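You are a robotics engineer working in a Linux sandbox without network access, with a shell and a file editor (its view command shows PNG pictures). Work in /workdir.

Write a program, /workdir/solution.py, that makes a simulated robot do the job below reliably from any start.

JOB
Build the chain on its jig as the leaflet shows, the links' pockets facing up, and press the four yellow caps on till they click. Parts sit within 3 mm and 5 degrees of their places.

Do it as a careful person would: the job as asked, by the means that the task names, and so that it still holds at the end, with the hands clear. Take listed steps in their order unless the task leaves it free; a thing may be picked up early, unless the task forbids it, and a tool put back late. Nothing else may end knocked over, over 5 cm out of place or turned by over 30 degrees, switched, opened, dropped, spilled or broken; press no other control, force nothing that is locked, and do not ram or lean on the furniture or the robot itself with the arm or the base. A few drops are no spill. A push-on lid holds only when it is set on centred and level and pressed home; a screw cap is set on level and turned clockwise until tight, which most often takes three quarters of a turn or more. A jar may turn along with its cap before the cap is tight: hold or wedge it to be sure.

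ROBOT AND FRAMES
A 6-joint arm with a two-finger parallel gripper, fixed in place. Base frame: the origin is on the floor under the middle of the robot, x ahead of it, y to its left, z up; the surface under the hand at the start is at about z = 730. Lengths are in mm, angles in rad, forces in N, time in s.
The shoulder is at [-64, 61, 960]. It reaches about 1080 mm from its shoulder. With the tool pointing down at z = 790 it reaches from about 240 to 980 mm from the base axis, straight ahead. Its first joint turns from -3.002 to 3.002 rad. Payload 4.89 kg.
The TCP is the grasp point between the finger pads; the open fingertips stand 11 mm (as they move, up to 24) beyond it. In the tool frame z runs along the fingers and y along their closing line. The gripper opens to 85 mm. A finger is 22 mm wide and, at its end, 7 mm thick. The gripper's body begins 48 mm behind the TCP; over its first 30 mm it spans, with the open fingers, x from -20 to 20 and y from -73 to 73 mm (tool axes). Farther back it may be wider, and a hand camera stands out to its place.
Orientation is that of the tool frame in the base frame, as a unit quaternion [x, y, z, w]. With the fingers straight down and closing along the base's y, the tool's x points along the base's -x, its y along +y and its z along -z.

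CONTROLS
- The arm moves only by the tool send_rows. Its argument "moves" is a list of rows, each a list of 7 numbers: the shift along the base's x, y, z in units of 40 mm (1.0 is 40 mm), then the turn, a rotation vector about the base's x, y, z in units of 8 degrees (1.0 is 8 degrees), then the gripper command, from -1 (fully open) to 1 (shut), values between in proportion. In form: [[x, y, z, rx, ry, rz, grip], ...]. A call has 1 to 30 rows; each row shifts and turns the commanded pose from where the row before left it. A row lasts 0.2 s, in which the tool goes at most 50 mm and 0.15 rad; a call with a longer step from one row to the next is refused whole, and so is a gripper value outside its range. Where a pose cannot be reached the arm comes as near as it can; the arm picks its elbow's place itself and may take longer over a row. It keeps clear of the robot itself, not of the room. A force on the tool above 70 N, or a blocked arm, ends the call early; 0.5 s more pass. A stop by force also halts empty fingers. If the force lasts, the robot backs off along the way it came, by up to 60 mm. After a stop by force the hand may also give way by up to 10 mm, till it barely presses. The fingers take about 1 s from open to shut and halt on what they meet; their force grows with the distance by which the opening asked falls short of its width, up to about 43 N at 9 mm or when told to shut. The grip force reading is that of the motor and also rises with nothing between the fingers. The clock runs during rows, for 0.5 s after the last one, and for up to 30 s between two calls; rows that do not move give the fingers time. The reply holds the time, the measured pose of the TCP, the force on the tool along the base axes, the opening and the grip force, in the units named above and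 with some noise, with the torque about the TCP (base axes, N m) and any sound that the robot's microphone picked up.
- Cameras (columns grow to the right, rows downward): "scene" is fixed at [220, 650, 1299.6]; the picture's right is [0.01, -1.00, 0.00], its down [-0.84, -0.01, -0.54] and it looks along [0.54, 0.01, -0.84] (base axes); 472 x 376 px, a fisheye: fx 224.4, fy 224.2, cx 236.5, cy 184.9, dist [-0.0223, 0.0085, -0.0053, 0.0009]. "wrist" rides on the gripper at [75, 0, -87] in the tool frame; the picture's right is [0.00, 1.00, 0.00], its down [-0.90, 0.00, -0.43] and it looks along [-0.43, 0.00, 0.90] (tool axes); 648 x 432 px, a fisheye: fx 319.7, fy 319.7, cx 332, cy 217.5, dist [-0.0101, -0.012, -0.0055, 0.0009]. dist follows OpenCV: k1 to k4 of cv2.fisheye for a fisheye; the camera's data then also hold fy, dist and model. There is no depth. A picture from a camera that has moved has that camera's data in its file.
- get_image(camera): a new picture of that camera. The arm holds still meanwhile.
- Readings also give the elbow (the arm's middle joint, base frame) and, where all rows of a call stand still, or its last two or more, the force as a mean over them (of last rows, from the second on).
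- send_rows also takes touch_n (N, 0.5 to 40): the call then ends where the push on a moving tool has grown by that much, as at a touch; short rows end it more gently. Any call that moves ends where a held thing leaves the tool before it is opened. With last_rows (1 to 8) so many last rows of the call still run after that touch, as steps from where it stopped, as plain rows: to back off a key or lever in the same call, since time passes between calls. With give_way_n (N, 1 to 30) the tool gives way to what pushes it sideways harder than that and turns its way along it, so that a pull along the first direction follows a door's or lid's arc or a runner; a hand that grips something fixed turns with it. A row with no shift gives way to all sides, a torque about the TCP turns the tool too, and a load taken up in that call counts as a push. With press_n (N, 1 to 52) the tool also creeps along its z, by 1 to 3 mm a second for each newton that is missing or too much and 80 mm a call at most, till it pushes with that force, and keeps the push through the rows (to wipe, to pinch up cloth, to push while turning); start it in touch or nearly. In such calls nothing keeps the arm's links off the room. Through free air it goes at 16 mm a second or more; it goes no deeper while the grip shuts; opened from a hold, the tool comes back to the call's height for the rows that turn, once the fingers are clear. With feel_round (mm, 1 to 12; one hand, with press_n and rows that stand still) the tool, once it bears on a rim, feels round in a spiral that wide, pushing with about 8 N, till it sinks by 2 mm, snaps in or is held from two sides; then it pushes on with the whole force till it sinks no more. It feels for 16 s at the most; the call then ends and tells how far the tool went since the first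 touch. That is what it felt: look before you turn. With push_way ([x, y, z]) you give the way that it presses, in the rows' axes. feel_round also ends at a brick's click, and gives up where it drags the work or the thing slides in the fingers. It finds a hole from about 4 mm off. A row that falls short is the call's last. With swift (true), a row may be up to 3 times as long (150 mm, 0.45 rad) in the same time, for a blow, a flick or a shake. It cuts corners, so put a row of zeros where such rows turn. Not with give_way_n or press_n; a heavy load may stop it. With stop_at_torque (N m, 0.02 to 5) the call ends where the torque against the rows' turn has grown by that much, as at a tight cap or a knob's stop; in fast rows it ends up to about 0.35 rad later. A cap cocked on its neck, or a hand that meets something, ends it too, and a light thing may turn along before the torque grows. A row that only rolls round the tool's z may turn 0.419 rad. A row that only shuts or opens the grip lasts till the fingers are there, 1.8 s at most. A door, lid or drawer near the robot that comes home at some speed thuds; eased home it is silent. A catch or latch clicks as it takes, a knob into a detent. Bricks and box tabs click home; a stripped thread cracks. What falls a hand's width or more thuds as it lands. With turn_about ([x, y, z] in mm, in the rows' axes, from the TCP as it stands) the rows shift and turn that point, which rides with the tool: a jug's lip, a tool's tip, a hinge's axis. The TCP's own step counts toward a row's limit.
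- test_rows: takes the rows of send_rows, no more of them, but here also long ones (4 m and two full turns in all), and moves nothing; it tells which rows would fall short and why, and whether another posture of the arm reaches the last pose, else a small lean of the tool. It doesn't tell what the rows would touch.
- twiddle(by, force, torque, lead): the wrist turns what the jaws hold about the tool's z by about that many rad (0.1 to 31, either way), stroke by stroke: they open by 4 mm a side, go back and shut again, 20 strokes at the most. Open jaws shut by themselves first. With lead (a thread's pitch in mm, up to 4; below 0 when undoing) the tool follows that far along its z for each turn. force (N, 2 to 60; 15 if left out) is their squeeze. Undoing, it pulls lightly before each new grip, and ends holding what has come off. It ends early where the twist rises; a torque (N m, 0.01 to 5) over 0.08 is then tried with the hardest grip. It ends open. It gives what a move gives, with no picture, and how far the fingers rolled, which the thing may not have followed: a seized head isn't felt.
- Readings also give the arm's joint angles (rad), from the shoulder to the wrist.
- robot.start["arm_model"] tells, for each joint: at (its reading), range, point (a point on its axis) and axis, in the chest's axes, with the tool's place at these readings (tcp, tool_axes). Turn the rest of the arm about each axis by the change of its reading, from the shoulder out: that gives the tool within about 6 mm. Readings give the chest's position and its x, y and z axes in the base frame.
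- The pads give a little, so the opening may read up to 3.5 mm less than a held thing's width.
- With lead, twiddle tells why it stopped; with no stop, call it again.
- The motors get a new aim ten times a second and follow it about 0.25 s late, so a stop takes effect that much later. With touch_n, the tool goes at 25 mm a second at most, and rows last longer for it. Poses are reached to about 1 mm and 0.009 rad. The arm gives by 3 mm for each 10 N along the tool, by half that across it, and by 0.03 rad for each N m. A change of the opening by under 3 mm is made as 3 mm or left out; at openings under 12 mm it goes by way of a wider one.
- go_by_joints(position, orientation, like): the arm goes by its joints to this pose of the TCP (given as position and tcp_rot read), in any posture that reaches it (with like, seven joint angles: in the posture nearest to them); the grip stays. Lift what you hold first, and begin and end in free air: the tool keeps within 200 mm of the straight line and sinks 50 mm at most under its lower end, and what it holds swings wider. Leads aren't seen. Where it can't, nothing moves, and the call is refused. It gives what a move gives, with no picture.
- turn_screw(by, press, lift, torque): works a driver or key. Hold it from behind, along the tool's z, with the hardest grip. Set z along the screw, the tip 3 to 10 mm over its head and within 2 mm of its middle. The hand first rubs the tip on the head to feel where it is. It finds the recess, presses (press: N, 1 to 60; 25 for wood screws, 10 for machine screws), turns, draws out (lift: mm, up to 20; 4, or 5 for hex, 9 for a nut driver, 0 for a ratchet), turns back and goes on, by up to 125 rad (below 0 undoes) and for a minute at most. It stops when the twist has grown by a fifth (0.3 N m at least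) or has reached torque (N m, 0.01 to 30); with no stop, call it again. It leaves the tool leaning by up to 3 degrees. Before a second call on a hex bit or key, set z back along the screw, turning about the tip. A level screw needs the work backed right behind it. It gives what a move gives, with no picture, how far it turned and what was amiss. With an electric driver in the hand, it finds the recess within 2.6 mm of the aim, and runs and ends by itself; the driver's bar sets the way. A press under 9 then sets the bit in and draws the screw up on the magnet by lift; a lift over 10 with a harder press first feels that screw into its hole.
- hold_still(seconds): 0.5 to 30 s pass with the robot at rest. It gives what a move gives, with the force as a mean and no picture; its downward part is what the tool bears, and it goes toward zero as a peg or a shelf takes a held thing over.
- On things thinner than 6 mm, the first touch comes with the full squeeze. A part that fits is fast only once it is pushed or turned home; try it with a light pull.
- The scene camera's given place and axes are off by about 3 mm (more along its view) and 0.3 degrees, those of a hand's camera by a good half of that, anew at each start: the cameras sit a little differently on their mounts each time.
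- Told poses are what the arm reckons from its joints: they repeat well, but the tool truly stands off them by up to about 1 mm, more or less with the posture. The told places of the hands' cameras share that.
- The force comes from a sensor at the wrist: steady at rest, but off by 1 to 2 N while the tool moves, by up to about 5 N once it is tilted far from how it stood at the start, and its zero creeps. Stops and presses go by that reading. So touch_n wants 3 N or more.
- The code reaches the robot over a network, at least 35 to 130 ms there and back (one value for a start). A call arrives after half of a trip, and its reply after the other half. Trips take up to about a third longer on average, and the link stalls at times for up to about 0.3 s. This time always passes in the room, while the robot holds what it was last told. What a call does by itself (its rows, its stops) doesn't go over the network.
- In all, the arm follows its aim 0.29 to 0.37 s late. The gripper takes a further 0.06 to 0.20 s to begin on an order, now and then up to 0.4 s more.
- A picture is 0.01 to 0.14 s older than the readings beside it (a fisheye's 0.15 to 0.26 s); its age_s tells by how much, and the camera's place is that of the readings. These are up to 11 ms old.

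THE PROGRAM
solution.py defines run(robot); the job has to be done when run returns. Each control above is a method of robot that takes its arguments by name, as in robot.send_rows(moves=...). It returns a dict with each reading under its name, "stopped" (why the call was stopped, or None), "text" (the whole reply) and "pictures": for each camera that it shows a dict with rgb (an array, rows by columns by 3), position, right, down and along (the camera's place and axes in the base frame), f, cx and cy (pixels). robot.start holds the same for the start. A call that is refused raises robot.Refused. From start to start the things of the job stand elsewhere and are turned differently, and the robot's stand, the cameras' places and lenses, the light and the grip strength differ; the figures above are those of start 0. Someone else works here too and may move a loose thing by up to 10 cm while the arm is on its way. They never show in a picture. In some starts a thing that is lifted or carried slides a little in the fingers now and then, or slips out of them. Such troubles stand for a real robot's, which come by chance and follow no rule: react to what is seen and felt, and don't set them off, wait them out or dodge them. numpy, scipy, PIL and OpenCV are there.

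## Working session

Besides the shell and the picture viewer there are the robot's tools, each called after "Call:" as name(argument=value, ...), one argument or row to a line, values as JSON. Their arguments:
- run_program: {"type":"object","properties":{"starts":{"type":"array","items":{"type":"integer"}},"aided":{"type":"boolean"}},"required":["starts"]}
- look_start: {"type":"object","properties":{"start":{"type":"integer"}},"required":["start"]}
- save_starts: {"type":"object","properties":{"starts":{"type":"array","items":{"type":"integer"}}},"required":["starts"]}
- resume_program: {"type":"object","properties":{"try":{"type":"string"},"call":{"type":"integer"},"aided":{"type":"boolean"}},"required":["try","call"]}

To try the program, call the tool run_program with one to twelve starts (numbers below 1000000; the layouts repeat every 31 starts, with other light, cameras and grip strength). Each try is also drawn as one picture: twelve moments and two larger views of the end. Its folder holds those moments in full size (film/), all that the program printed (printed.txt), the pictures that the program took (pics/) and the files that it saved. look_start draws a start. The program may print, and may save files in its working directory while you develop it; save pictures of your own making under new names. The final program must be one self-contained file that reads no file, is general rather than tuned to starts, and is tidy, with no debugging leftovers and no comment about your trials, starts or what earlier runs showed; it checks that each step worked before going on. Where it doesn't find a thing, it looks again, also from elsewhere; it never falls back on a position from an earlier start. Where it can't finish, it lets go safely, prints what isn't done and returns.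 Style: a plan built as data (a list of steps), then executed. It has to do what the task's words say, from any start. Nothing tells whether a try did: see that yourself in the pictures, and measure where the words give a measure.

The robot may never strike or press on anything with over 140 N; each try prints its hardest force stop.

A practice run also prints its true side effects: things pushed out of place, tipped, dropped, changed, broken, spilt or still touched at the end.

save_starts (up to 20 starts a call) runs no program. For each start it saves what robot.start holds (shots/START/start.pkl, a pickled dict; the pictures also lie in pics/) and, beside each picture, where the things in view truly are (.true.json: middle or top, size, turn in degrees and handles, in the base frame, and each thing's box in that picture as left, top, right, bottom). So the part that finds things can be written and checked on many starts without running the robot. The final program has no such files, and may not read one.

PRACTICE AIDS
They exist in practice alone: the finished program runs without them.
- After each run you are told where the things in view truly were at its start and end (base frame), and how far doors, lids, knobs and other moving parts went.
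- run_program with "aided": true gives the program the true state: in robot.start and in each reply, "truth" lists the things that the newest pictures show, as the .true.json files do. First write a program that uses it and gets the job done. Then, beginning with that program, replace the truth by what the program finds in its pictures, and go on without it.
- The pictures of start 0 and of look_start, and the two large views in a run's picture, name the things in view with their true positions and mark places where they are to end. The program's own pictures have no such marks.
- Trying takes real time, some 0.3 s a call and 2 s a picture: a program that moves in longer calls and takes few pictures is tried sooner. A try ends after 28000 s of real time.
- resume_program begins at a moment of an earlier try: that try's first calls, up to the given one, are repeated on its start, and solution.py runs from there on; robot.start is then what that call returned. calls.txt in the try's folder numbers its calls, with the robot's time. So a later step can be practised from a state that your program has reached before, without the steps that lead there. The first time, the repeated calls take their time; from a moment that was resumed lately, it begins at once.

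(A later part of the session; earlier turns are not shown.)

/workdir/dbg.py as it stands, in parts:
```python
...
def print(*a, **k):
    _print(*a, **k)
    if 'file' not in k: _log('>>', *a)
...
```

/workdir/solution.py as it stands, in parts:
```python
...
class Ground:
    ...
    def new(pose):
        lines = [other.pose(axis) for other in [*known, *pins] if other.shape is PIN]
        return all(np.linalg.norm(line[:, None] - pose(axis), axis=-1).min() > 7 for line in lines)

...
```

```bash
cd /workdir; python3 - <<'E'
from PIL import Image, ImageDraw
import glob
ds=sorted(glob.glob('runs/030_start*'))
for d in ds:
    w=sorted(glob.glob(d+'/pics/*_wrist.png'))
    s=sorted(glob.glob(d+'/pics/*_scene.png'))
    print(d, w[-3:], s[-1:], Image.open(d+'/film.png').size, Image.open(sorted(glob.glob(d+'/film/*'))[-1]).size)
E
cat runs/030_start2004/printed.txt | tail -30
```

```text
runs/030_start2000 ['runs/030_start2000/pics/412_wrist.png', 'runs/030_start2000/pics/421_wrist.png', 'runs/030_start2000/pics/433_wrist.png'] ['runs/030_start2000/pics/000_scene.png'] (1280, 1000) (640, 400)
runs/030_start2001 ['runs/030_start2001/pics/401_wrist.png', 'runs/030_start2001/pics/408_wrist.png', 'runs/030_start2001/pics/421_wrist.png'] ['runs/030_start2001/pics/000_scene.png'] (1280, 1000) (640, 400)
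runs/030_start2002 ['runs/030_start2002/pics/421_wrist.png', 'runs/030_start2002/pics/428_wrist.png', 'runs/030_start2002/pics/441_wrist.png'] ['runs/030_start2002/pics/000_scene.png'] (1280, 1000) (640, 400)
runs/030_start2003 ['runs/030_start2003/pics/492_wrist.png', 'runs/030_start2003/pics/499_wrist.png', 'runs/030_start2003/pics/515_wrist.png'] ['runs/030_start2003/pics/000_scene.png'] (1280, 1000) (640, 400)
runs/030_start2004 ['runs/030_start2004/pics/394_wrist.png', 'runs/030_start2004/pics/404_wrist.png', 'runs/030_start2004/pics/417_wrist.png'] ['runs/030_start2004/pics/000_scene.png'] (1280, 1000) (640, 400)
runs/030_start2005 ['runs/030_start2005/pics/404_wrist.png', 'runs/030_start2005/pics/412_wrist.png', 'runs/030_start2005/pics/424_wrist.png'] ['runs/030_start2005/pics/000_scene.png'] (1280, 1000) (640, 400)
runs/030_start2006 ['runs/030_start2006/pics/462_wrist.png', 'runs/030_start2006/pics/469_wrist.png', 'runs/030_start2006/pics/482_wrist.png'] ['runs/030_start2006/pics/000_scene.png'] (1280, 1000) (640, 400)
runs/030_start2007 ['runs/030_start2007/pics/419_wrist.png', 'runs/030_start2007/pics/427_wrist.png', 'runs/030_start2007/pics/439_wrist.png'] ['runs/030_start2007/pics/000_scene.png'] (1280, 1000) (640, 400)
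runs/030_start2008 ['runs/030_start2008/pics/441_wrist.png', 'runs/030_start2008/pics/448_wrist.png', 'runs/030_start2008/pics/462_wrist.png'] ['runs/030_start2008/pics/000_scene.png'] (1280, 1000) (640, 400)
runs/030_start2009 ['runs/030_start2009/pics/416_wrist.png', 'runs/030_start2009/pics/424_wrist.png', 'runs/030_start2009/pics/437_wrist.png'] ['runs/030_start2009/pics/000_scene.png'] (1280, 1000) (640, 400)
runs/030_start2010 ['runs/030_start2010/pics/469_wrist.png', 'runs/030_start2010/pics/477_wrist.png', 'runs/030_start2010/pics/492_wrist.png'] ['runs/030_start2010/pics/000_scene.png'] (1280, 1000) (640, 400)
runs/030_start2011 ['runs/030_start2011/pics/385_wrist.png', 'runs/030_start2011/pics/392_wrist.png', 'runs/030_start2011/pics/406_wrist.png'] ['runs/030_start2011/pics/000_scene.png'] (1280, 1000) (640, 400)
```

View /workdir/runs/030_start2004/film.png

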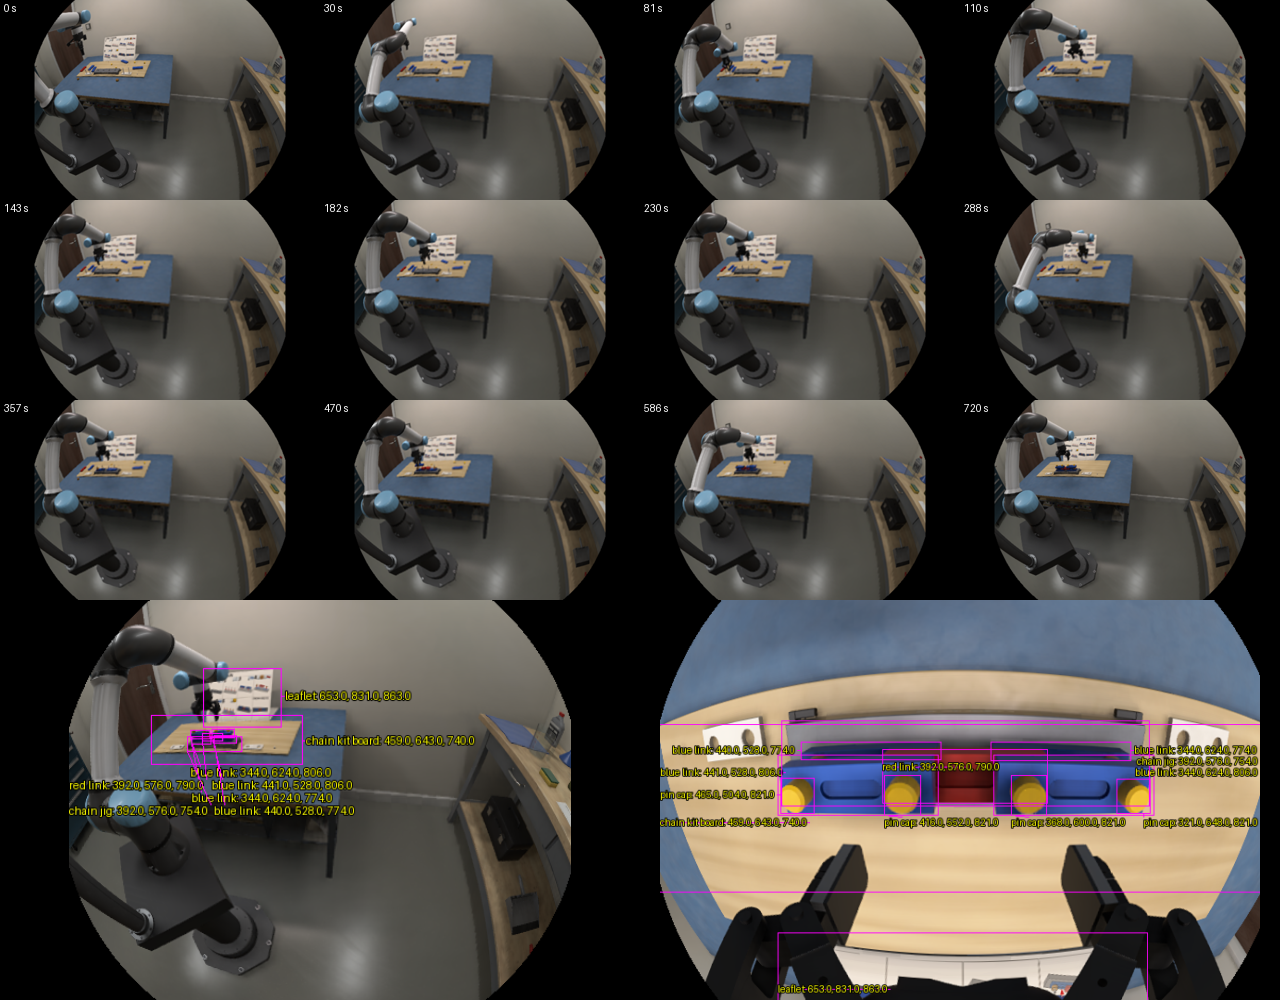

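```bash
cd /workdir; python3 - <<'E'
from PIL import Image, ImageDraw
import glob
ds=sorted(glob.glob('runs/030_start*'))
W,H=620,230
im=Image.new('RGB',(W*2,H*6))
for i,d in enumerate(ds):
    w=sorted(glob.glob(d+'/pics/*_wrist.png'))[-1]
    a=Image.open(w).convert('RGB').crop((14,70,634,300))
    ImageDraw.Draw(a).text((4,4),d[-4:],fill=(255,255,0))
    im.paste(a,((i%2)*W,(i//2)*H))
im.save('/tmp/end030.png')
E
ls runs/030_start2004/pics | grep wrist.png | tr '\n' ' '; echo; grep -n "def plan\|PLAN\|def make_plan" solution.py; cat runs/030_start2004/printed.txt; grep -n "" runs/030_start2004/calls.txt | sed -n 1,5p
```

```text
000_wrist.png 004_wrist.png 007_wrist.png 010_wrist.png 012_wrist.png 015_wrist.png 017_wrist.png 020_wrist.png 022_wrist.png 025_wrist.png 028_wrist.png 030_wrist.png 040_wrist.png 058_wrist.png 061_wrist.png 063_wrist.png 072_wrist.png 085_wrist.png 087_wrist.png 090_wrist.png 098_wrist.png 111_wrist.png 113_wrist.png 115_wrist.png 126_wrist.png 139_wrist.png 141_wrist.png 143_wrist.png 151_wrist.png 163_wrist.png 166_wrist.png 168_wrist.png 176_wrist.png 188_wrist.png 190_wrist.png 192_wrist.png 203_wrist.png 215_wrist.png 217_wrist.png 219_wrist.png 227_wrist.png 238_wrist.png 241_wrist.png 243_wrist.png 252_wrist.png 263_wrist.png 265_wrist.png 268_wrist.png 275_wrist.png 287_wrist.png 289_wrist.png 291_wrist.png 299_wrist.png 312_wrist.png 314_wrist.png 316_wrist.png 325_wrist.png 338_wrist.png 340_wrist.png 342_wrist.png 353_wrist.png 366_wrist.png 368_wrist.png 370_wrist.png 377_wrist.png 390_wrist.png 392_wrist.png 394_wrist.png 404_wrist.png 417_wrist.png 
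4:step of PLAN a part is picked up (set right first if it lies badly), measured in the fingers, felt into
1024:def plan_grasp(part, jig, floors, things):
1039:def plan_drag(part, floors, things):
1086:PLAN = [
1122:        return [step for step in PLAN if step not in self.built]
1504:    for step in PLAN:
1:1 1.2 s send_rows
2:2 2.3 s send_rows
3:3 4.9 s send_rows
4:4 5.0 s get_image
5:5 9.7 s send_rows
```

View /tmp/end030.png

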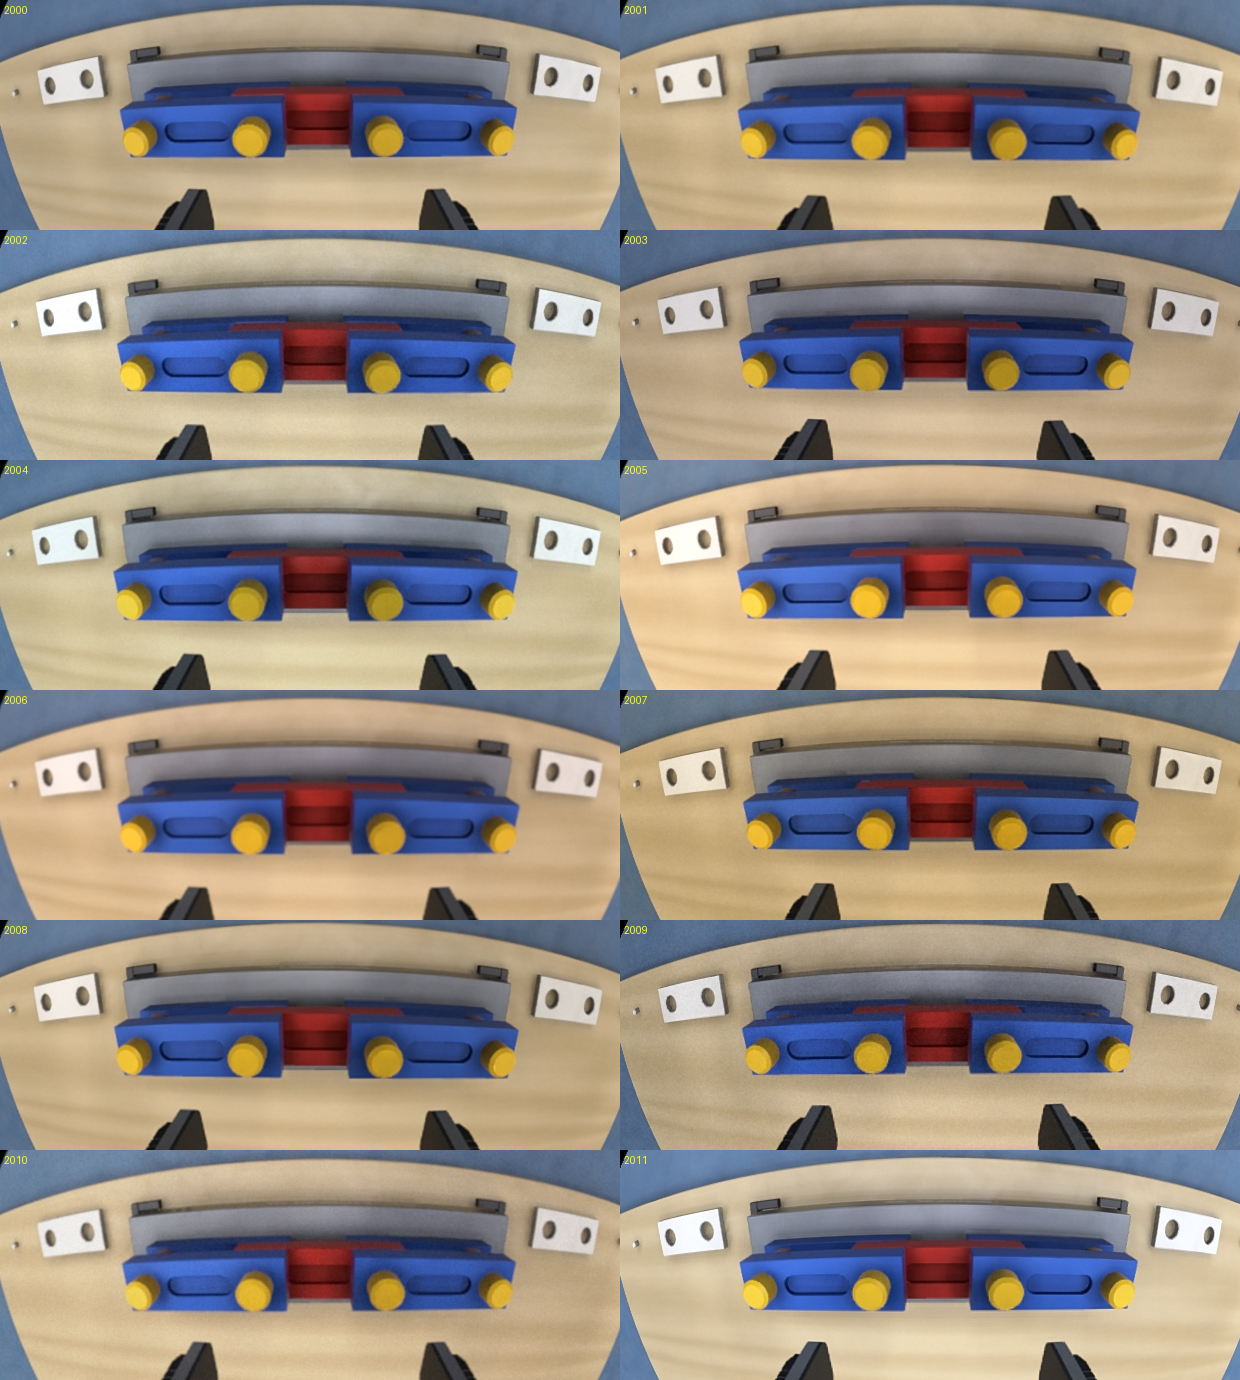

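```bash
cd /workdir; python3 - <<'E'
from PIL import Image, ImageDraw
import numpy as np, glob
ds=sorted(glob.glob('runs/030_start*'))
W,H=600,200
im=Image.new('RGB',(W*2,H*6))
for i,d in enumerate(ds):
    w=sorted(glob.glob(d+'/pics/*_wrist.png'))[-1]
    a=np.asarray(Image.open(w).convert('RGB')).astype(float)
    a=Image.fromarray((255*(a/255)**0.6).astype('uint8'))
    l=a.crop((140,140,215,190)).resize((300,200),Image.BICUBIC)
    r=a.crop((450,140,525,190)).resize((300,200),Image.BICUBIC)
    ImageDraw.Draw(l).text((4,4),d[-4:],fill=(0,0,0))
    im.paste(l,((i%2)*W,(i//2)*H)); im.paste(r,((i%2)*W+300,(i//2)*H))
im.save('/tmp/rol030.png')
E
sed -n 1080,1110p solution.py
```

```text
        return (0 if self.shape is PIN else PIN_TOP) - self.height

    def covers(self, other):
        return self.height > other.height and abs(self.x - other.x) < self.shape.half[0] + other.shape.half[0]


PLAN = [
    *(Step(f"pin {n} into its socket", PIN, x, -SOCKET_DEPTH) for n, x in enumerate(SOCKETS, 1)),
    Step("lower blue link onto pins 1 and 2", BLUE_LINK, -68, 0),
    Step("lower blue link onto pins 3 and 4", BLUE_LINK, 68, 0),
    Step("roller onto pin 1", ROLLER, SOCKETS[0], LAYER),
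    Step("roller onto pin 4", ROLLER, SOCKETS[3], LAYER),
    Step("red link onto pins 2 and 3", RED_LINK, 0, LAYER),
    Step("upper blue link onto pins 1 and 2", BLUE_LINK, -68, 2 * LAYER),
    Step("upper blue link onto pins 3 and 4", BLUE_LINK, 68, 2 * LAYER),
    *(Step(f"cap onto pin {n}", CAP, x, 3 * LAYER) for n, x in enumerate(SOCKETS, 1)),
]

# Places of the camera over the board for a survey, and for a wider one when a part is missing.
SURVEY = [(-260, 20), (0, 20), (260, 20)]
WIDE_SURVEY = [(-380, 130), (-380, -170), (0, -170), (380, -170), (380, 130), (0, 70)]
SEARCH_AREA = (-620, -340), (620, 370)
# Shifts at which a part feels for its place, round by round.
TAP_ROUNDS = [[],
              [*1.6 * heading(np.arange(0, 360, 60))],
              [*1.6 * heading(np.arange(30, 360, 60)), *3 * heading(np.arange(0, 360, 36))]]
HOVER = 5.0
TRIES, SEARCHES = 30, 4
TROUBLES = (Setback, ValueError, IndexError, cv2.error)
```

View /tmp/rol030.png

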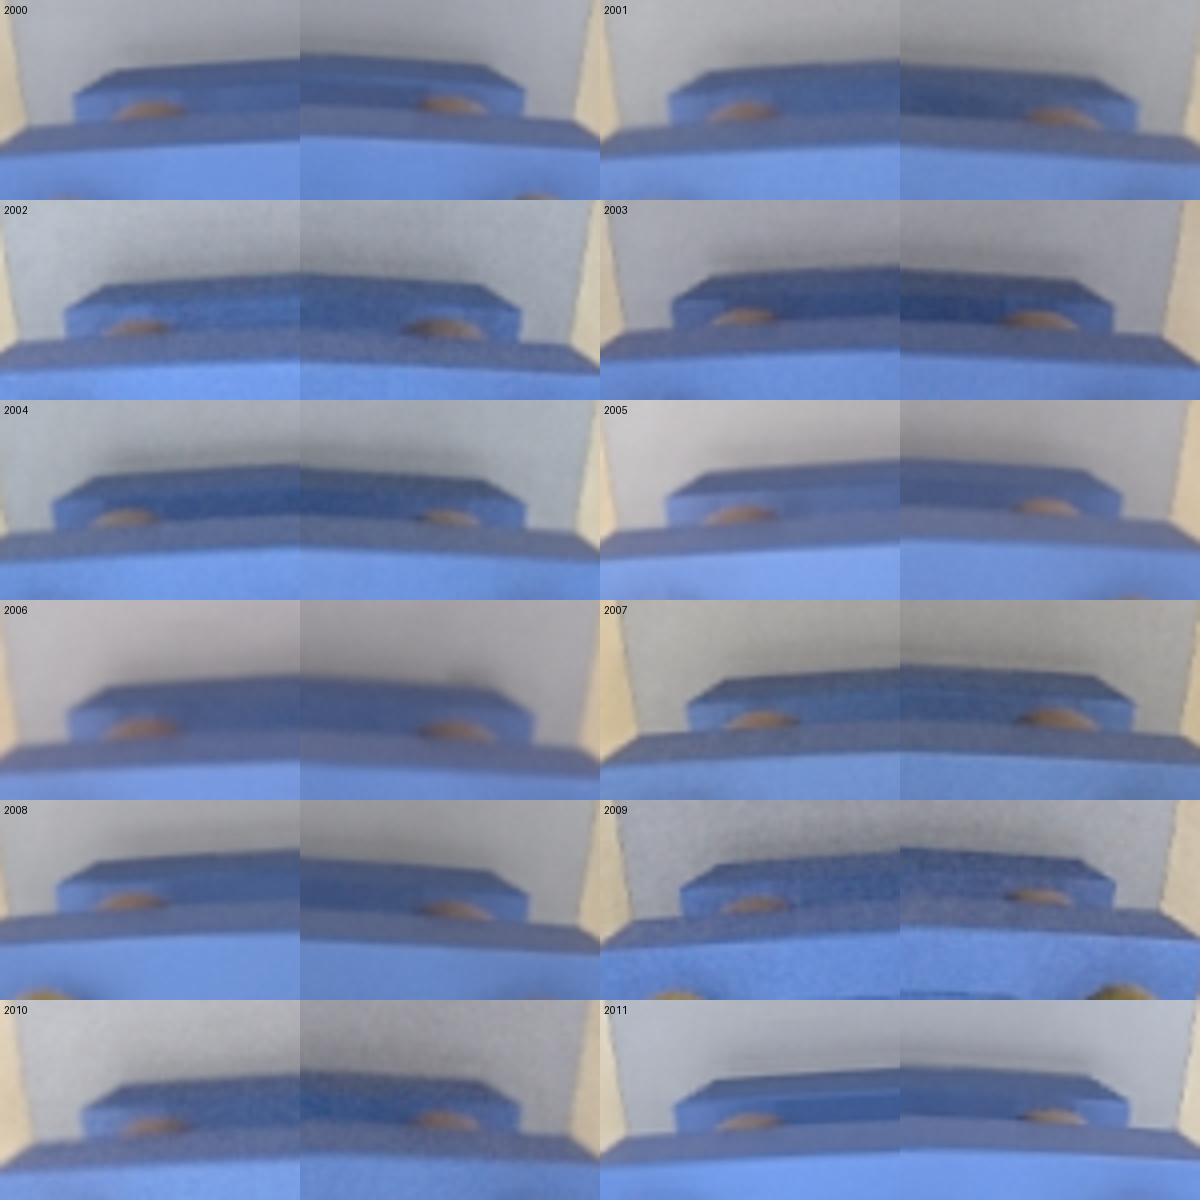

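Call:
run_program(
  starts=[2012,2013,2014,2015,2016,2017,2018,2019,2020,2021,2022,2023],
)

```text
start 2012: the program ran to its end; ended at 856 s after 422 calls; force stops 0; side effects: none; picture: runs/031_start2012/film.png
truly, at the start (base frame, mm): chain pin middle [303.0, 629.0, 775.0], turned -45.0 degrees; chain pin middle [264.0, 668.0, 775.0], turned -45.0 degrees; chain pin middle [586.0, 346.0, 775.0], turned -45.0 degrees; chain pin middle [625.0, 307.0, 775.0], turned -45.0 degrees; blue link middle [330.0, 800.0, 750.0], turned 126.0 degrees; blue link middle [859.0, 394.0, 750.0], turned 24.0 degrees; blue link middle [385.0, 710.0, 750.0], turned -45.0 degrees; blue link middle [525.0, 671.0, 750.0], turned 27.0 degrees; red link middle [286.0, 878.0, 750.0], turned -70.0 degrees; bronze roller middle [173.0, 651.0, 738.0], turned 55.0 degrees; bronze roller middle [651.0, 182.0, 738.0], turned -21.0 degrees; pin cap middle [529.0, 560.0, 749.0], turned -76.0 degrees
truly, at the end (base frame, mm): blue link middle [415.0, 554.0, 806.0], turned 45.0 degrees; blue link middle [511.0, 457.0, 806.0], turned 45.0 degrees; blue link middle [511.0, 457.0, 774.0], turned -135.0 degrees; blue link middle [414.0, 554.0, 774.0], turned -135.0 degrees; red link middle [463.0, 506.0, 790.0], turned -135.0 degrees; bronze roller middle [391.0, 578.0, 790.0], turned 18.0 degrees; bronze roller middle [535.0, 433.0, 790.0], turned -143.0 degrees; pin cap middle [487.0, 481.0, 821.0], turned 124.0 degrees; pin cap middle [535.0, 433.0, 821.0], turned 70.0 degrees; pin cap middle [391.0, 578.0, 821.0], turned -163.0 degrees; pin cap middle [439.0, 530.0, 821.0], turned 157.0 degrees; chain jig middle [463.0, 505.0, 754.0], turned -45.0 degrees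; chain kit board middle [530.0, 572.0, 740.0], turned -45.0 degrees; leaflet middle [707.0, 776.0, 863.0], turned -45.0 degrees
roller onto pin 1: the roller slipped out of the fingers
upper blue link onto pins 1 and 2: the blue link slipped out of the fingers

start 2013: the program ran to its end; ended at 814 s after 400 calls; force stops 0; side effects: none; picture: runs/031_start2013/film.png
truly, at the start (base frame, mm): chain pin middle [233.0, 699.0, 775.0], turned -45.0 degrees; chain pin middle [194.0, 738.0, 775.0], turned -45.0 degrees; chain pin middle [515.0, 416.0, 775.0], turned -45.0 degrees; chain pin middle [554.0, 378.0, 775.0], turned -45.0 degrees; blue link middle [262.0, 796.0, 750.0], turned -62.0 degrees; blue link middle [730.0, 474.0, 750.0], turned -127.0 degrees; blue link middle [457.0, 782.0, 750.0], turned 15.0 degrees; blue link middle [578.0, 648.0, 750.0], turned 73.0 degrees; red link middle [201.0, 928.0, 750.0], turned 96.0 degrees; bronze roller middle [123.0, 888.0, 744.0], turned -164.0 degrees; bronze roller middle [560.0, 453.0, 750.0], turned -71.0 degrees; pin cap middle [513.0, 707.0, 749.0], turned -53.0 degrees; pin cap middle [612.0, 535.0, 749.0], turned 141.0 degrees; chain jig middle [392.0, 576.0, 754.0], turned -45.0 degrees
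truly, at the end (base frame, mm): blue link middle [344.0, 624.0, 806.0], turned 45.0 degrees; blue link middle [440.0, 528.0, 806.0], turned 45.0 degrees; blue link middle [440.0, 528.0, 774.0], turned 45.0 degrees; blue link middle [344.0, 624.0, 774.0], turned -135.0 degrees; red link middle [392.0, 576.0, 790.0], turned -135.0 degrees; bronze roller middle [464.0, 504.0, 790.0], turned -42.0 degrees; pin cap middle [416.0, 552.0, 821.0], turned -137.0 degrees; pin cap middle [464.0, 504.0, 821.0], turned 124.0 degrees; pin cap middle [320.0, 648.0, 821.0], turned 34.0 degrees; pin cap middle [368.0, 600.0, 821.0], turned -114.0 degrees; chain jig middle [392.0, 576.0, 754.0], turned -45.0 degrees; chain kit board middle [459.0, 643.0, 740.0], turned -45.0 degrees; leaflet middle [631.0, 848.0, 863.0], turned -45.0 degrees

start 2014: the program ran to its end; ended at 985 s after 491 calls; force stops 0; side effects: none; picture: runs/031_start2014/film.png
truly, at the start (base frame, mm): chain pin middle [303.0, 629.0, 775.0], turned -45.0 degrees; chain pin middle [264.0, 668.0, 775.0], turned -45.0 degrees; chain pin middle [586.0, 346.0, 775.0], turned -45.0 degrees; chain pin middle [625.0, 307.0, 775.0], turned -45.0 degrees; blue link middle [414.0, 823.0, 750.0], turned -171.0 degrees; blue link middle [843.0, 400.0, 750.0], turned 127.0 degrees; blue link middle [519.0, 611.0, 750.0], turned 120.0 degrees; blue link middle [600.0, 496.0, 750.0], turned 44.0 degrees; red link middle [310.0, 853.0, 750.0], turned -61.0 degrees; bronze roller middle [211.0, 759.0, 750.0], turned -27.0 degrees; bronze roller middle [479.0, 322.0, 738.0], turned -101.0 degrees; pin cap middle [804.0, 269.0, 739.0], turned -135.0 degrees; pin cap middle [741.0, 447.0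, 749.0], turned -82.0 degrees; pin cap middle [402.0, 663.0, 749.0], turned 165.0 degrees; pin cap middle [482.0, 769.0, 749.0], turned -180.0 degrees; chain jig middle [462.0, 505.0, 754.0], turned -45.0 degrees
truly, at the end (base frame, mm): blue link middle [415.0, 553.0, 806.0], turned 45.0 degrees; blue link middle [511.0, 457.0, 806.0], turned 45.0 degrees; blue link middle [415.0, 553.0, 774.0], turned 45.0 degrees; blue link middle [511.0, 457.0, 774.0], turned 45.0 degrees; red link middle [463.0, 505.0, 790.0], turned -135.0 degrees; bronze roller middle [535.0, 433.0, 790.0], turned -150.0 degrees; bronze roller middle [391.0, 578.0, 790.0], turned -179.0 degrees; pin cap middle [535.0, 433.0, 821.0], turned -25.0 degrees; pin cap middle [487.0, 481.0, 821.0], turned -157.0 degrees; pin cap middle [391.0, 578.0, 821.0], turned 73.0 degrees; pin cap middle [439.0, 529.0, 821.0], turned 91.0 degrees; chain jig middle [463.0, 505.0, 754.0], turned -45.0 degrees; chain kit board middle [530.0, 572.0, 740.0], turned -45.0 degrees; leaflet middle [726.0, 755.0, 863.0], turned -46.0 degrees
roller onto pin 4: the roller slipped out of the fingers
cap onto pin 4: the cap slipped out of the fingers
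cap onto pin 4: the fingers missed the cap

start 2015: the program ran to its end; ended at 755 s after 414 calls; force stops 0; side effects: none; picture: runs/031_start2015/film.png
truly, at the start (base frame, mm): chain pin middle [303.0, 629.0, 775.0], turned -45.0 degrees; chain pin middle [264.0, 668.0, 775.0], turned -45.0 degrees; chain pin middle [586.0, 346.0, 775.0], turned -45.0 degrees; chain pin middle [625.0, 307.0, 775.0], turned -45.0 degrees; blue link middle [279.0, 777.0, 750.0], turned -113.0 degrees; blue link middle [808.0, 436.0, 750.0], turned 39.0 degrees; blue link middle [447.0, 761.0, 750.0], turned -26.0 degrees; blue link middle [705.0, 469.0, 750.0], turned 150.0 degrees; red link middle [312.0, 899.0, 750.0], turned -35.0 degrees; bronze roller middle [380.0, 481.0, 744.0], turned 123.0 degrees; bronze roller middle [708.0, 200.0, 750.0], turned 10.0 degrees; pin cap middle [694.0, 383.0, 749.0], turned -84.0 degrees; pin cap middle [593.0, 600.0, 749.0], turned 145.0 degrees; pin cap middle [674.0, 558.0, 749.0], turned -135.0 degrees; chain jig middle [462.0, 505.0, 754.0], turned -45.0 degrees; chain kit board middle [530.0, 572.0, 740.0], turned -45.0 degrees
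truly, at the end (base frame, mm): blue link middle [415.0, 554.0, 806.0], turned -135.0 degrees; blue link middle [511.0, 457.0, 806.0], turned 45.0 degrees; blue link middle [511.0, 457.0, 774.0], turned -135.0 degrees; blue link middle [414.0, 554.0, 774.0], turned 45.0 degrees; red link middle [463.0, 506.0, 790.0], turned -135.0 degrees; bronze roller middle [390.0, 578.0, 790.0], turned 31.0 degrees; bronze roller middle [535.0, 433.0, 790.0], turned -30.0 degrees; pin cap middle [535.0, 433.0, 821.0], turned -179.0 degrees; pin cap middle [487.0, 481.0, 821.0], turned -149.0 degrees; pin cap middle [390.0, 578.0, 821.0], turned 58.0 degrees; pin cap middle [439.0, 530.0, 821.0], turned 152.0 degrees; chain jig middle [462.0, 505.0, 754.0], turned -45.0 degrees; chain kit board middle [530.0, 572.0, 740.0], turned -45.0 degrees; leaflet middle [717.0, 759.0, 863.0], turned -45.0 degrees

start 2016: the program ran to its end; ended at 800 s after 396 calls; force stops 0; side effects: none; picture: runs/031_start2016/film.png
truly, at the start (base frame, mm): chain pin middle [303.0, 629.0, 775.0], turned -45.0 degrees; chain pin middle [264.0, 668.0, 775.0], turned -45.0 degrees; chain pin middle [586.0, 346.0, 775.0], turned -45.0 degrees; chain pin middle [625.0, 307.0, 775.0], turned -45.0 degrees; blue link middle [285.0, 828.0, 750.0], turned -134.0 degrees; blue link middle [754.0, 356.0, 750.0], turned 73.0 degrees; blue link middle [559.0, 684.0, 750.0], turned -90.0 degrees; blue link middle [730.0, 513.0, 750.0], turned 14.0 degrees; red link middle [392.0, 826.0, 750.0], turned -129.0 degrees; bronze roller middle [354.0, 438.0, 738.0], turned 100.0 degrees; bronze roller middle [454.0, 380.0, 738.0], turned 34.0 degrees; pin cap middle [860.0,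 319.0, 739.0], turned 47.0 degrees; pin cap middle [455.0, 753.0, 749.0], turned 130.0 degrees; pin cap middle [347.0, 687.0, 749.0], turned 70.0 degrees; chain jig middle [462.0, 505.0, 754.0], turned -45.0 degrees
truly, at the end (base frame, mm): blue link middle [511.0, 457.0, 806.0], turned 45.0 degrees; blue link middle [415.0, 553.0, 806.0], turned 45.0 degrees; blue link middle [415.0, 554.0, 774.0], turned -135.0 degrees; blue link middle [511.0, 457.0, 774.0], turned -135.0 degrees; red link middle [463.0, 506.0, 790.0], turned 45.0 degrees; bronze roller middle [535.0, 433.0, 790.0], turned 10.0 degrees; bronze roller middle [391.0, 578.0, 790.0], turned -41.0 degrees; pin cap middle [487.0, 481.0, 821.0], turned 25.0 degrees; pin cap middle [535.0, 433.0, 821.0], turned 113.0 degrees; pin cap middle [439.0, 530.0, 821.0], turned 24.0 degrees; pin cap middle [390.0, 578.0, 821.0], turned -30.0 degrees; chain jig middle [463.0, 505.0, 754.0], turned -45.0 degrees; chain kit board middle [530.0, 572.0, 740.0], turned -45.0 degrees; leaflet middle [719.0, 762.0, 863.0], turned -44.0 degrees

start 2017: the program ran to its end; ended at 824 s after 425 calls; force stops 0; side effects: none; picture: runs/031_start2017/film.png
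truly, at the start (base frame, mm): chain pin middle [374.0, 629.0, 775.0], turned -45.0 degrees; chain pin middle [335.0, 668.0, 775.0], turned -45.0 degrees; chain pin middle [657.0, 346.0, 775.0], turned -45.0 degrees; chain pin middle [696.0, 307.0, 775.0], turned -45.0 degrees; blue link middle [351.0, 849.0, 750.0], turned 60.0 degrees; blue link middle [746.0, 394.0, 750.0], turned -13.0 degrees; blue link middle [602.0, 679.0, 750.0], turned -131.0 degrees; blue link middle [685.0, 557.0, 750.0], turned 135.0 degrees; red link middle [471.0, 835.0, 750.0], turned 65.0 degrees; bronze roller middle [212.0, 740.0, 750.0], turned 126.0 degrees; pin cap middle [901.0, 411.0, 749.0], turned 98.0 degrees; pin cap middle [753.0, 534.0, 749.0], turned -58.0 degrees; pin cap middle [596.0, 571.0, 749.0], turned -163.0 degrees
truly, at the end (base frame, mm): blue link middle [582.0, 457.0, 806.0], turned -135.0 degrees; blue link middle [485.0, 553.0, 806.0], turned -135.0 degrees; blue link middle [582.0, 457.0, 774.0], turned -135.0 degrees; blue link middle [485.0, 554.0, 774.0], turned 45.0 degrees; red link middle [534.0, 505.0, 790.0], turned 45.0 degrees; bronze roller middle [606.0, 433.0, 790.0], turned 4.0 degrees; bronze roller middle [462.0, 578.0, 790.0], turned -9.0 degrees; pin cap middle [558.0, 481.0, 821.0], turned 122.0 degrees; pin cap middle [606.0, 433.0, 821.0], turned -90.0 degrees; pin cap middle [509.0, 529.0, 821.0], turned -133.0 degrees; pin cap middle [461.0, 578.0, 821.0], turned 119.0 degrees; chain jig middle [533.0, 505.0, 754.0], turned -45.0 degrees; chain kit board middle [600.0, 572.0, 740.0], turned -45.0 degrees; leaflet middle [775.0, 775.0, 863.0], turned -45.0 degrees
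upper blue link onto pins 3 and 4: the blue link slipped out of the fingers

start 2018: the program ran to its end; ended at 952 s after 510 calls; force stops 0; side effects: none; picture: runs/031_start2018/film.png
truly, at the start (base frame, mm): chain pin middle [339.0, 593.0, 775.0], turned -45.0 degrees; chain pin middle [300.0, 632.0, 775.0], turned -45.0 degrees; chain pin middle [622.0, 310.0, 775.0], turned -45.0 degrees; chain pin middle [660.0, 272.0, 775.0], turned -45.0 degrees; blue link middle [349.0, 771.0, 750.0], turned -165.0 degrees; blue link middle [849.0, 259.0, 750.0], turned 139.0 degrees; blue link middle [537.0, 684.0, 750.0], turned 127.0 degrees; blue link middle [738.0, 445.0, 750.0], turned 138.0 degrees; red link middle [446.0, 797.0, 750.0], turned -133.0 degrees; bronze roller middle [186.0, 715.0, 750.0], turned -129.0 degrees; bronze roller middle [655.0, 175.0, 738.0], turned -146.0 degrees; pin cap middle [865.0, 361.0, 749.0], turned 53.0 degrees; pin cap middle [793.0, 437.0, 749.0], turned -57.0 degrees; pin cap middle [479.0, 577.0, 749.0], turned -2.0 degrees; pin cap middle [626.0, 500.0, 749.0], turned 104.0 degrees
truly, at the end (base frame, mm): blue link middle [450.0, 518.0, 806.0], turned 45.0 degrees; blue link middle [547.0, 422.0, 806.0], turned 46.0 degrees; blue link middle [450.0, 518.0, 774.0], turned 45.0 degrees; blue link middle [546.0, 422.0, 774.0], turned 45.0 degrees; red link middle [498.0, 470.0, 790.0], turned 45.0 degrees; bronze roller middle [571.0, 398.0, 790.0], turned 112.0 degrees; pin cap middle [571.0, 398.0, 821.0], turned -8.0 degrees; pin cap middle [522.0, 446.0, 821.0], turned -114.0 degrees; pin cap middle [426.0, 542.0, 821.0], turned -91.0 degrees; pin cap middle [474.0, 494.0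, 821.0], turned 26.0 degrees; chain jig middle [498.0, 470.0, 754.0], turned -45.0 degrees; chain kit board middle [565.0, 537.0, 740.0], turned -45.0 degrees; leaflet middle [783.0, 699.0, 863.0], turned -44.0 degrees

start 2019: the program ran to its end; ended at 1113 s after 506 calls; force stops 0; side effects: none; picture: runs/031_start2019/film.png
truly, at the start (base frame, mm): chain pin middle [339.0, 664.0, 775.0], turned -45.0 degrees; chain pin middle [300.0, 703.0, 775.0], turned -45.0 degrees; blue link middle [379.0, 877.0, 750.0], turned -42.0 degrees; blue link middle [866.0, 392.0, 750.0], turned -48.0 degrees; blue link middle [480.0, 788.0, 750.0], turned 53.0 degrees; blue link middle [708.0, 605.0, 750.0], turned 17.0 degrees; red link middle [250.0, 879.0, 746.0], turned 152.0 degrees; bronze roller middle [371.0, 499.0, 738.0], turned 165.0 degrees; bronze roller middle [612.0, 286.0, 738.0], turned 70.0 degrees; pin cap middle [431.0, 752.0, 749.0], turned -138.0 degrees
truly, at the end (base frame, mm): blue link middle [451.0, 589.0, 806.0], turned -135.0 degrees; blue link middle [547.0, 492.0, 806.0], turned -135.0 degrees; blue link middle [546.0, 493.0, 774.0], turned -135.0 degrees; blue link middle [450.0, 589.0, 774.0], turned -135.0 degrees; red link middle [499.0, 541.0, 790.0], turned 45.0 degrees; bronze roller middle [427.0, 613.0, 790.0], turned 75.0 degrees; bronze roller middle [571.0, 468.0, 790.0], turned 10.0 degrees; pin cap middle [570.0, 468.0, 821.0], turned -156.0 degrees; pin cap middle [522.0, 516.0, 821.0], turned -67.0 degrees; pin cap middle [474.0, 565.0, 821.0], turned 115.0 degrees; pin cap middle [426.0, 613.0, 821.0], turned 72.0 degrees; chain jig middle [498.0, 540.0, 754.0], turned -45.0 degrees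; chain kit board middle [565.0, 607.0, 740.0], turned -45.0 degrees; leaflet middle [752.0, 795.0, 863.0], turned -45.0 degrees
pin 3 into its socket: the pin slipped out of the fingers
lower blue link onto pins 3 and 4: the fingers missed the blue link
red link onto pins 2 and 3: the red link slipped out of the fingers
upper blue link onto pins 1 and 2: the blue link slipped out of the fingers

start 2020: the program ran to its end; ended at 834 s after 433 calls; force stops 0; side effects: none; picture: runs/031_start2020/film.png
truly, at the start (base frame, mm): chain pin middle [445.0, 629.0, 775.0], turned -45.0 degrees; chain pin middle [406.0, 668.0, 775.0], turned -45.0 degrees; chain pin middle [728.0, 346.0, 775.0], turned -45.0 degrees; chain pin middle [767.0, 307.0, 775.0], turned -45.0 degrees; blue link middle [538.0, 776.0, 750.0], turned 43.0 degrees; blue link middle [882.0, 402.0, 750.0], turned 100.0 degrees; blue link middle [787.0, 565.0, 750.0], turned -1.0 degrees; blue link middle [809.0, 427.0, 750.0], turned -45.0 degrees; red link middle [436.0, 825.0, 750.0], turned 126.0 degrees; bronze roller middle [374.0, 747.0, 750.0], turned -179.0 degrees; bronze roller middle [844.0, 253.0, 750.0], turned -116.0 degrees; pin cap middle [931.0, 322.0, 749.0], turned -71.0 degrees; pin cap middle [566.0, 660.0, 749.0], turned -157.0 degrees; pin cap middle [685.0, 672.0, 749.0], turned 55.0 degrees; chain jig middle [604.0, 505.0, 754.0], turned -45.0 degrees; chain kit board middle [671.0, 572.0, 740.0], turned -45.0 degrees
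truly, at the end (base frame, mm): blue link middle [556.0, 553.0, 806.0], turned -135.0 degrees; blue link middle [653.0, 457.0, 806.0], turned 45.0 degrees; blue link middle [556.0, 553.0, 774.0], turned -135.0 degrees; blue link middle [652.0, 457.0, 774.0], turned 45.0 degrees; red link middle [604.0, 505.0, 790.0], turned 45.0 degrees; bronze roller middle [532.0, 578.0, 790.0], turned 75.0 degrees; bronze roller middle [676.0, 433.0, 790.0], turned -161.0 degrees; pin cap middle [628.0, 481.0, 821.0], turned 149.0 degrees; pin cap middle [676.0, 433.0, 821.0], turned -144.0 degrees; pin cap middle [532.0, 577.0, 821.0], turned 113.0 degrees; pin cap middle [580.0, 529.0, 821.0], turned -28.0 degrees; chain jig middle [604.0, 505.0, 754.0], turned -45.0 degrees; chain kit board middle [671.0, 572.0, 740.0], turned -45.0 degrees; leaflet middle [869.0, 753.0, 863.0], turned -44.0 degrees

start 2021: the program ran to its end; ended at 782 s after 412 calls; force stops 0; side effects: none; picture: runs/031_start2021/film.png
truly, at the start (base frame, mm): chain pin middle [374.0, 629.0, 775.0], turned -45.0 degrees; chain pin middle [335.0, 668.0, 775.0], turned -45.0 degrees; chain pin middle [657.0, 346.0, 775.0], turned -45.0 degrees; chain pin middle [696.0, 307.0, 775.0], turned -45.0 degrees; blue link middle [492.0, 830.0, 750.0], turned -118.0 degrees; blue link middle [863.0, 291.0, 750.0], turned -48.0 degrees; blue link middle [501.0, 712.0, 750.0], turned -145.0 degrees; blue link middle [748.0, 567.0, 750.0], turned -153.0 degrees; red link middle [324.0, 816.0, 750.0], turned -25.0 degrees; bronze roller middle [299.0, 620.0, 738.0], turned -44.0 degrees; bronze roller middle [465.0, 433.0, 738.0], turned 5.0 degrees; pin cap middle [496.0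, 624.0, 749.0], turned -29.0 degrees; pin cap middle [647.0, 486.0, 749.0], turned -59.0 degrees
truly, at the end (base frame, mm): blue link middle [485.0, 554.0, 806.0], turned -135.0 degrees; blue link middle [582.0, 457.0, 806.0], turned -135.0 degrees; blue link middle [485.0, 554.0, 774.0], turned 45.0 degrees; blue link middle [582.0, 457.0, 774.0], turned 45.0 degrees; red link middle [533.0, 506.0, 790.0], turned -135.0 degrees; bronze roller middle [606.0, 433.0, 790.0], turned -149.0 degrees; bronze roller middle [462.0, 578.0, 790.0], turned -69.0 degrees; pin cap middle [558.0, 482.0, 821.0], turned 11.0 degrees; pin cap middle [606.0, 433.0, 821.0], turned -23.0 degrees; pin cap middle [509.0, 530.0, 821.0], turned -107.0 degrees; pin cap middle [461.0, 578.0, 821.0], turned -152.0 degrees; chain jig middle [533.0, 505.0, 754.0], turned -45.0 degrees; chain kit board middle [600.0, 572.0, 740.0], turned -45.0 degrees; leaflet middle [787.0, 759.0, 863.0], turned -45.0 degrees
roller onto pin 4: the roller slipped out of the fingers

start 2022: the program ran to its end; ended at 714 s after 367 calls; force stops 0; side effects: none; picture: runs/031_start2022/film.png
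truly, at the start (base frame, mm): chain pin middle [339.0, 593.0, 775.0], turned -45.0 degrees; chain pin middle [300.0, 632.0, 775.0], turned -45.0 degrees; chain pin middle [622.0, 310.0, 775.0], turned -45.0 degrees; chain pin middle [660.0, 272.0, 775.0], turned -45.0 degrees; blue link middle [467.0, 772.0, 750.0], turned -90.0 degrees; blue link middle [752.0, 342.0, 750.0], turned -45.0 degrees; blue link middle [551.0, 562.0, 750.0], turned 132.0 degrees; blue link middle [771.0, 468.0, 750.0], turned -103.0 degrees; red link middle [356.0, 703.0, 750.0], turned -138.0 degrees; bronze roller middle [212.0, 765.0, 744.0], turned -151.0 degrees; bronze roller middle [755.0, 149.0, 745.0], turned -142.0 degrees; pin cap middle [888.0, 315.0, 749.0], turned 75.0 degrees; pin cap middle [695.0, 518.0, 749.0], turned -133.0 degrees; pin cap middle [704.0, 372.0, 749.0], turned 56.0 degrees; chain jig middle [498.0, 470.0, 754.0], turned -45.0 degrees
truly, at the end (base frame, mm): blue link middle [546.0, 422.0, 806.0], turned -135.0 degrees; blue link middle [450.0, 518.0, 806.0], turned -135.0 degrees; blue link middle [450.0, 518.0, 774.0], turned 45.0 degrees; blue link middle [546.0, 422.0, 774.0], turned -135.0 degrees; red link middle [498.0, 470.0, 790.0], turned 45.0 degrees; bronze roller middle [425.0, 541.0, 790.0], turned 27.0 degrees; bronze roller middle [570.0, 398.0, 790.0], turned -157.0 degrees; pin cap middle [570.0, 398.0, 821.0], turned 17.0 degrees; pin cap middle [522.0, 446.0, 821.0], turned 29.0 degrees; pin cap middle [426.0, 542.0, 821.0], turned 153.0 degrees; pin cap middle [474.0, 494.0, 821.0], turned -4.0 degrees; chain jig middle [498.0, 470.0, 754.0], turned -45.0 degrees; chain kit board middle [565.0, 537.0, 740.0], turned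 -45.0 degrees; leaflet middle [749.0, 733.0, 863.0], turned -46.0 degrees

start 2023: the program ran to its end; ended at 697 s after 373 calls; force stops 0; side effects: none; picture: runs/031_start2023/film.png
truly, at the start (base frame, mm): chain pin middle [339.0, 664.0, 775.0], turned -45.0 degrees; chain pin middle [300.0, 703.0, 775.0], turned -45.0 degrees; chain pin middle [622.0, 381.0, 775.0], turned -45.0 degrees; chain pin middle [660.0, 342.0, 775.0], turned -45.0 degrees; blue link middle [359.0, 776.0, 750.0], turned 59.0 degrees; blue link middle [870.0, 424.0, 750.0], turned 52.0 degrees; blue link middle [704.0, 622.0, 750.0], turned -163.0 degrees; blue link middle [635.0, 522.0, 750.0], turned 29.0 degrees; red link middle [284.0, 870.0, 750.0], turned 27.0 degrees; bronze roller middle [227.0, 687.0, 738.0], turned -156.0 degrees; bronze roller middle [635.0, 297.0, 744.0], turned -146.0 degrees; pin cap middle [462.0, 760.0, 749.0], turned 66.0 degrees; chain jig middle [498.0, 540.0, 754.0], turned -45.0 degrees; chain kit board middle [565.0, 607.0, 740.0], turned -45.0 degrees
truly, at the end (base frame, mm): blue link middle [450.0, 589.0, 806.0], turned -135.0 degrees; blue link middle [546.0, 493.0, 806.0], turned 45.0 degrees; blue link middle [546.0, 492.0, 774.0], turned 45.0 degrees; blue link middle [450.0, 589.0, 774.0], turned -135.0 degrees; red link middle [498.0, 541.0, 790.0], turned -135.0 degrees; bronze roller middle [570.0, 468.0, 790.0], turned 99.0 degrees; bronze roller middle [426.0, 613.0, 790.0], turned 142.0 degrees; pin cap middle [522.0, 517.0, 821.0], turned 156.0 degrees; pin cap middle [570.0, 468.0, 821.0], turned -152.0 degrees; pin cap middle [426.0, 613.0, 821.0], turned -158.0 degrees; pin cap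 middle [474.0, 565.0, 821.0], turned -38.0 degrees; chain jig middle [498.0, 540.0, 754.0], turned -45.0 degrees; chain kit board middle [565.0, 607.0, 740.0], turned -45.0 degrees; leaflet middle [752.0, 795.0, 863.0], turned -45.0 degrees
```

```bash
cd /workdir; cat runs/031_start2012/pics/000_wrist.json; echo; python3 - <<'E'
from PIL import Image, ImageDraw
import numpy as np, glob
ds=sorted(glob.glob('runs/031_start*'))
W,H=620,200
im=Image.new('RGB',(W*2,H*6))
for i,d in enumerate(ds):
    w=sorted(glob.glob(d+'/pics/*_wrist.png'))[-1]
    a=np.asarray(Image.open(w).convert('RGB')).astype(float)
    a=Image.fromarray((255*(a/255)**0.75).astype('uint8')).crop((100,115,565,265)).resize((W,H),Image.BICUBIC)
    ImageDraw.Draw(a).text((4,4),d[-4:],fill=(0,0,0))
    im.paste(a,((i%2)*W,(i//2)*H))
im.save('/tmp/end031.png')
E
for d in runs/031_start*; do echo "$d: $(cat $d/printed.txt | wc -l)"; done
```

```text
{"position": [-49.9, 526.2, 1144.7], "right": [0.001, 1.0, -0.0009], "down": [0.9036, -0.0005, 0.4284], "along": [0.4284, -0.0012, -0.9036], "f": 319.7, "cx": 332.0, "cy": 217.5, "fy": 319.7, "dist": [-0.0101, -0.012, -0.0055, 0.0009], "model": "fisheye", "age_s": 0.22}
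runs/031_start2012: 2
runs/031_start2013: 0
runs/031_start2014: 3
runs/031_start2015: 0
runs/031_start2016: 0
runs/031_start2017: 1
runs/031_start2018: 0
runs/031_start2019: 4
runs/031_start2020: 0
runs/031_start2021: 1
runs/031_start2022: 0
runs/031_start2023: 0
```

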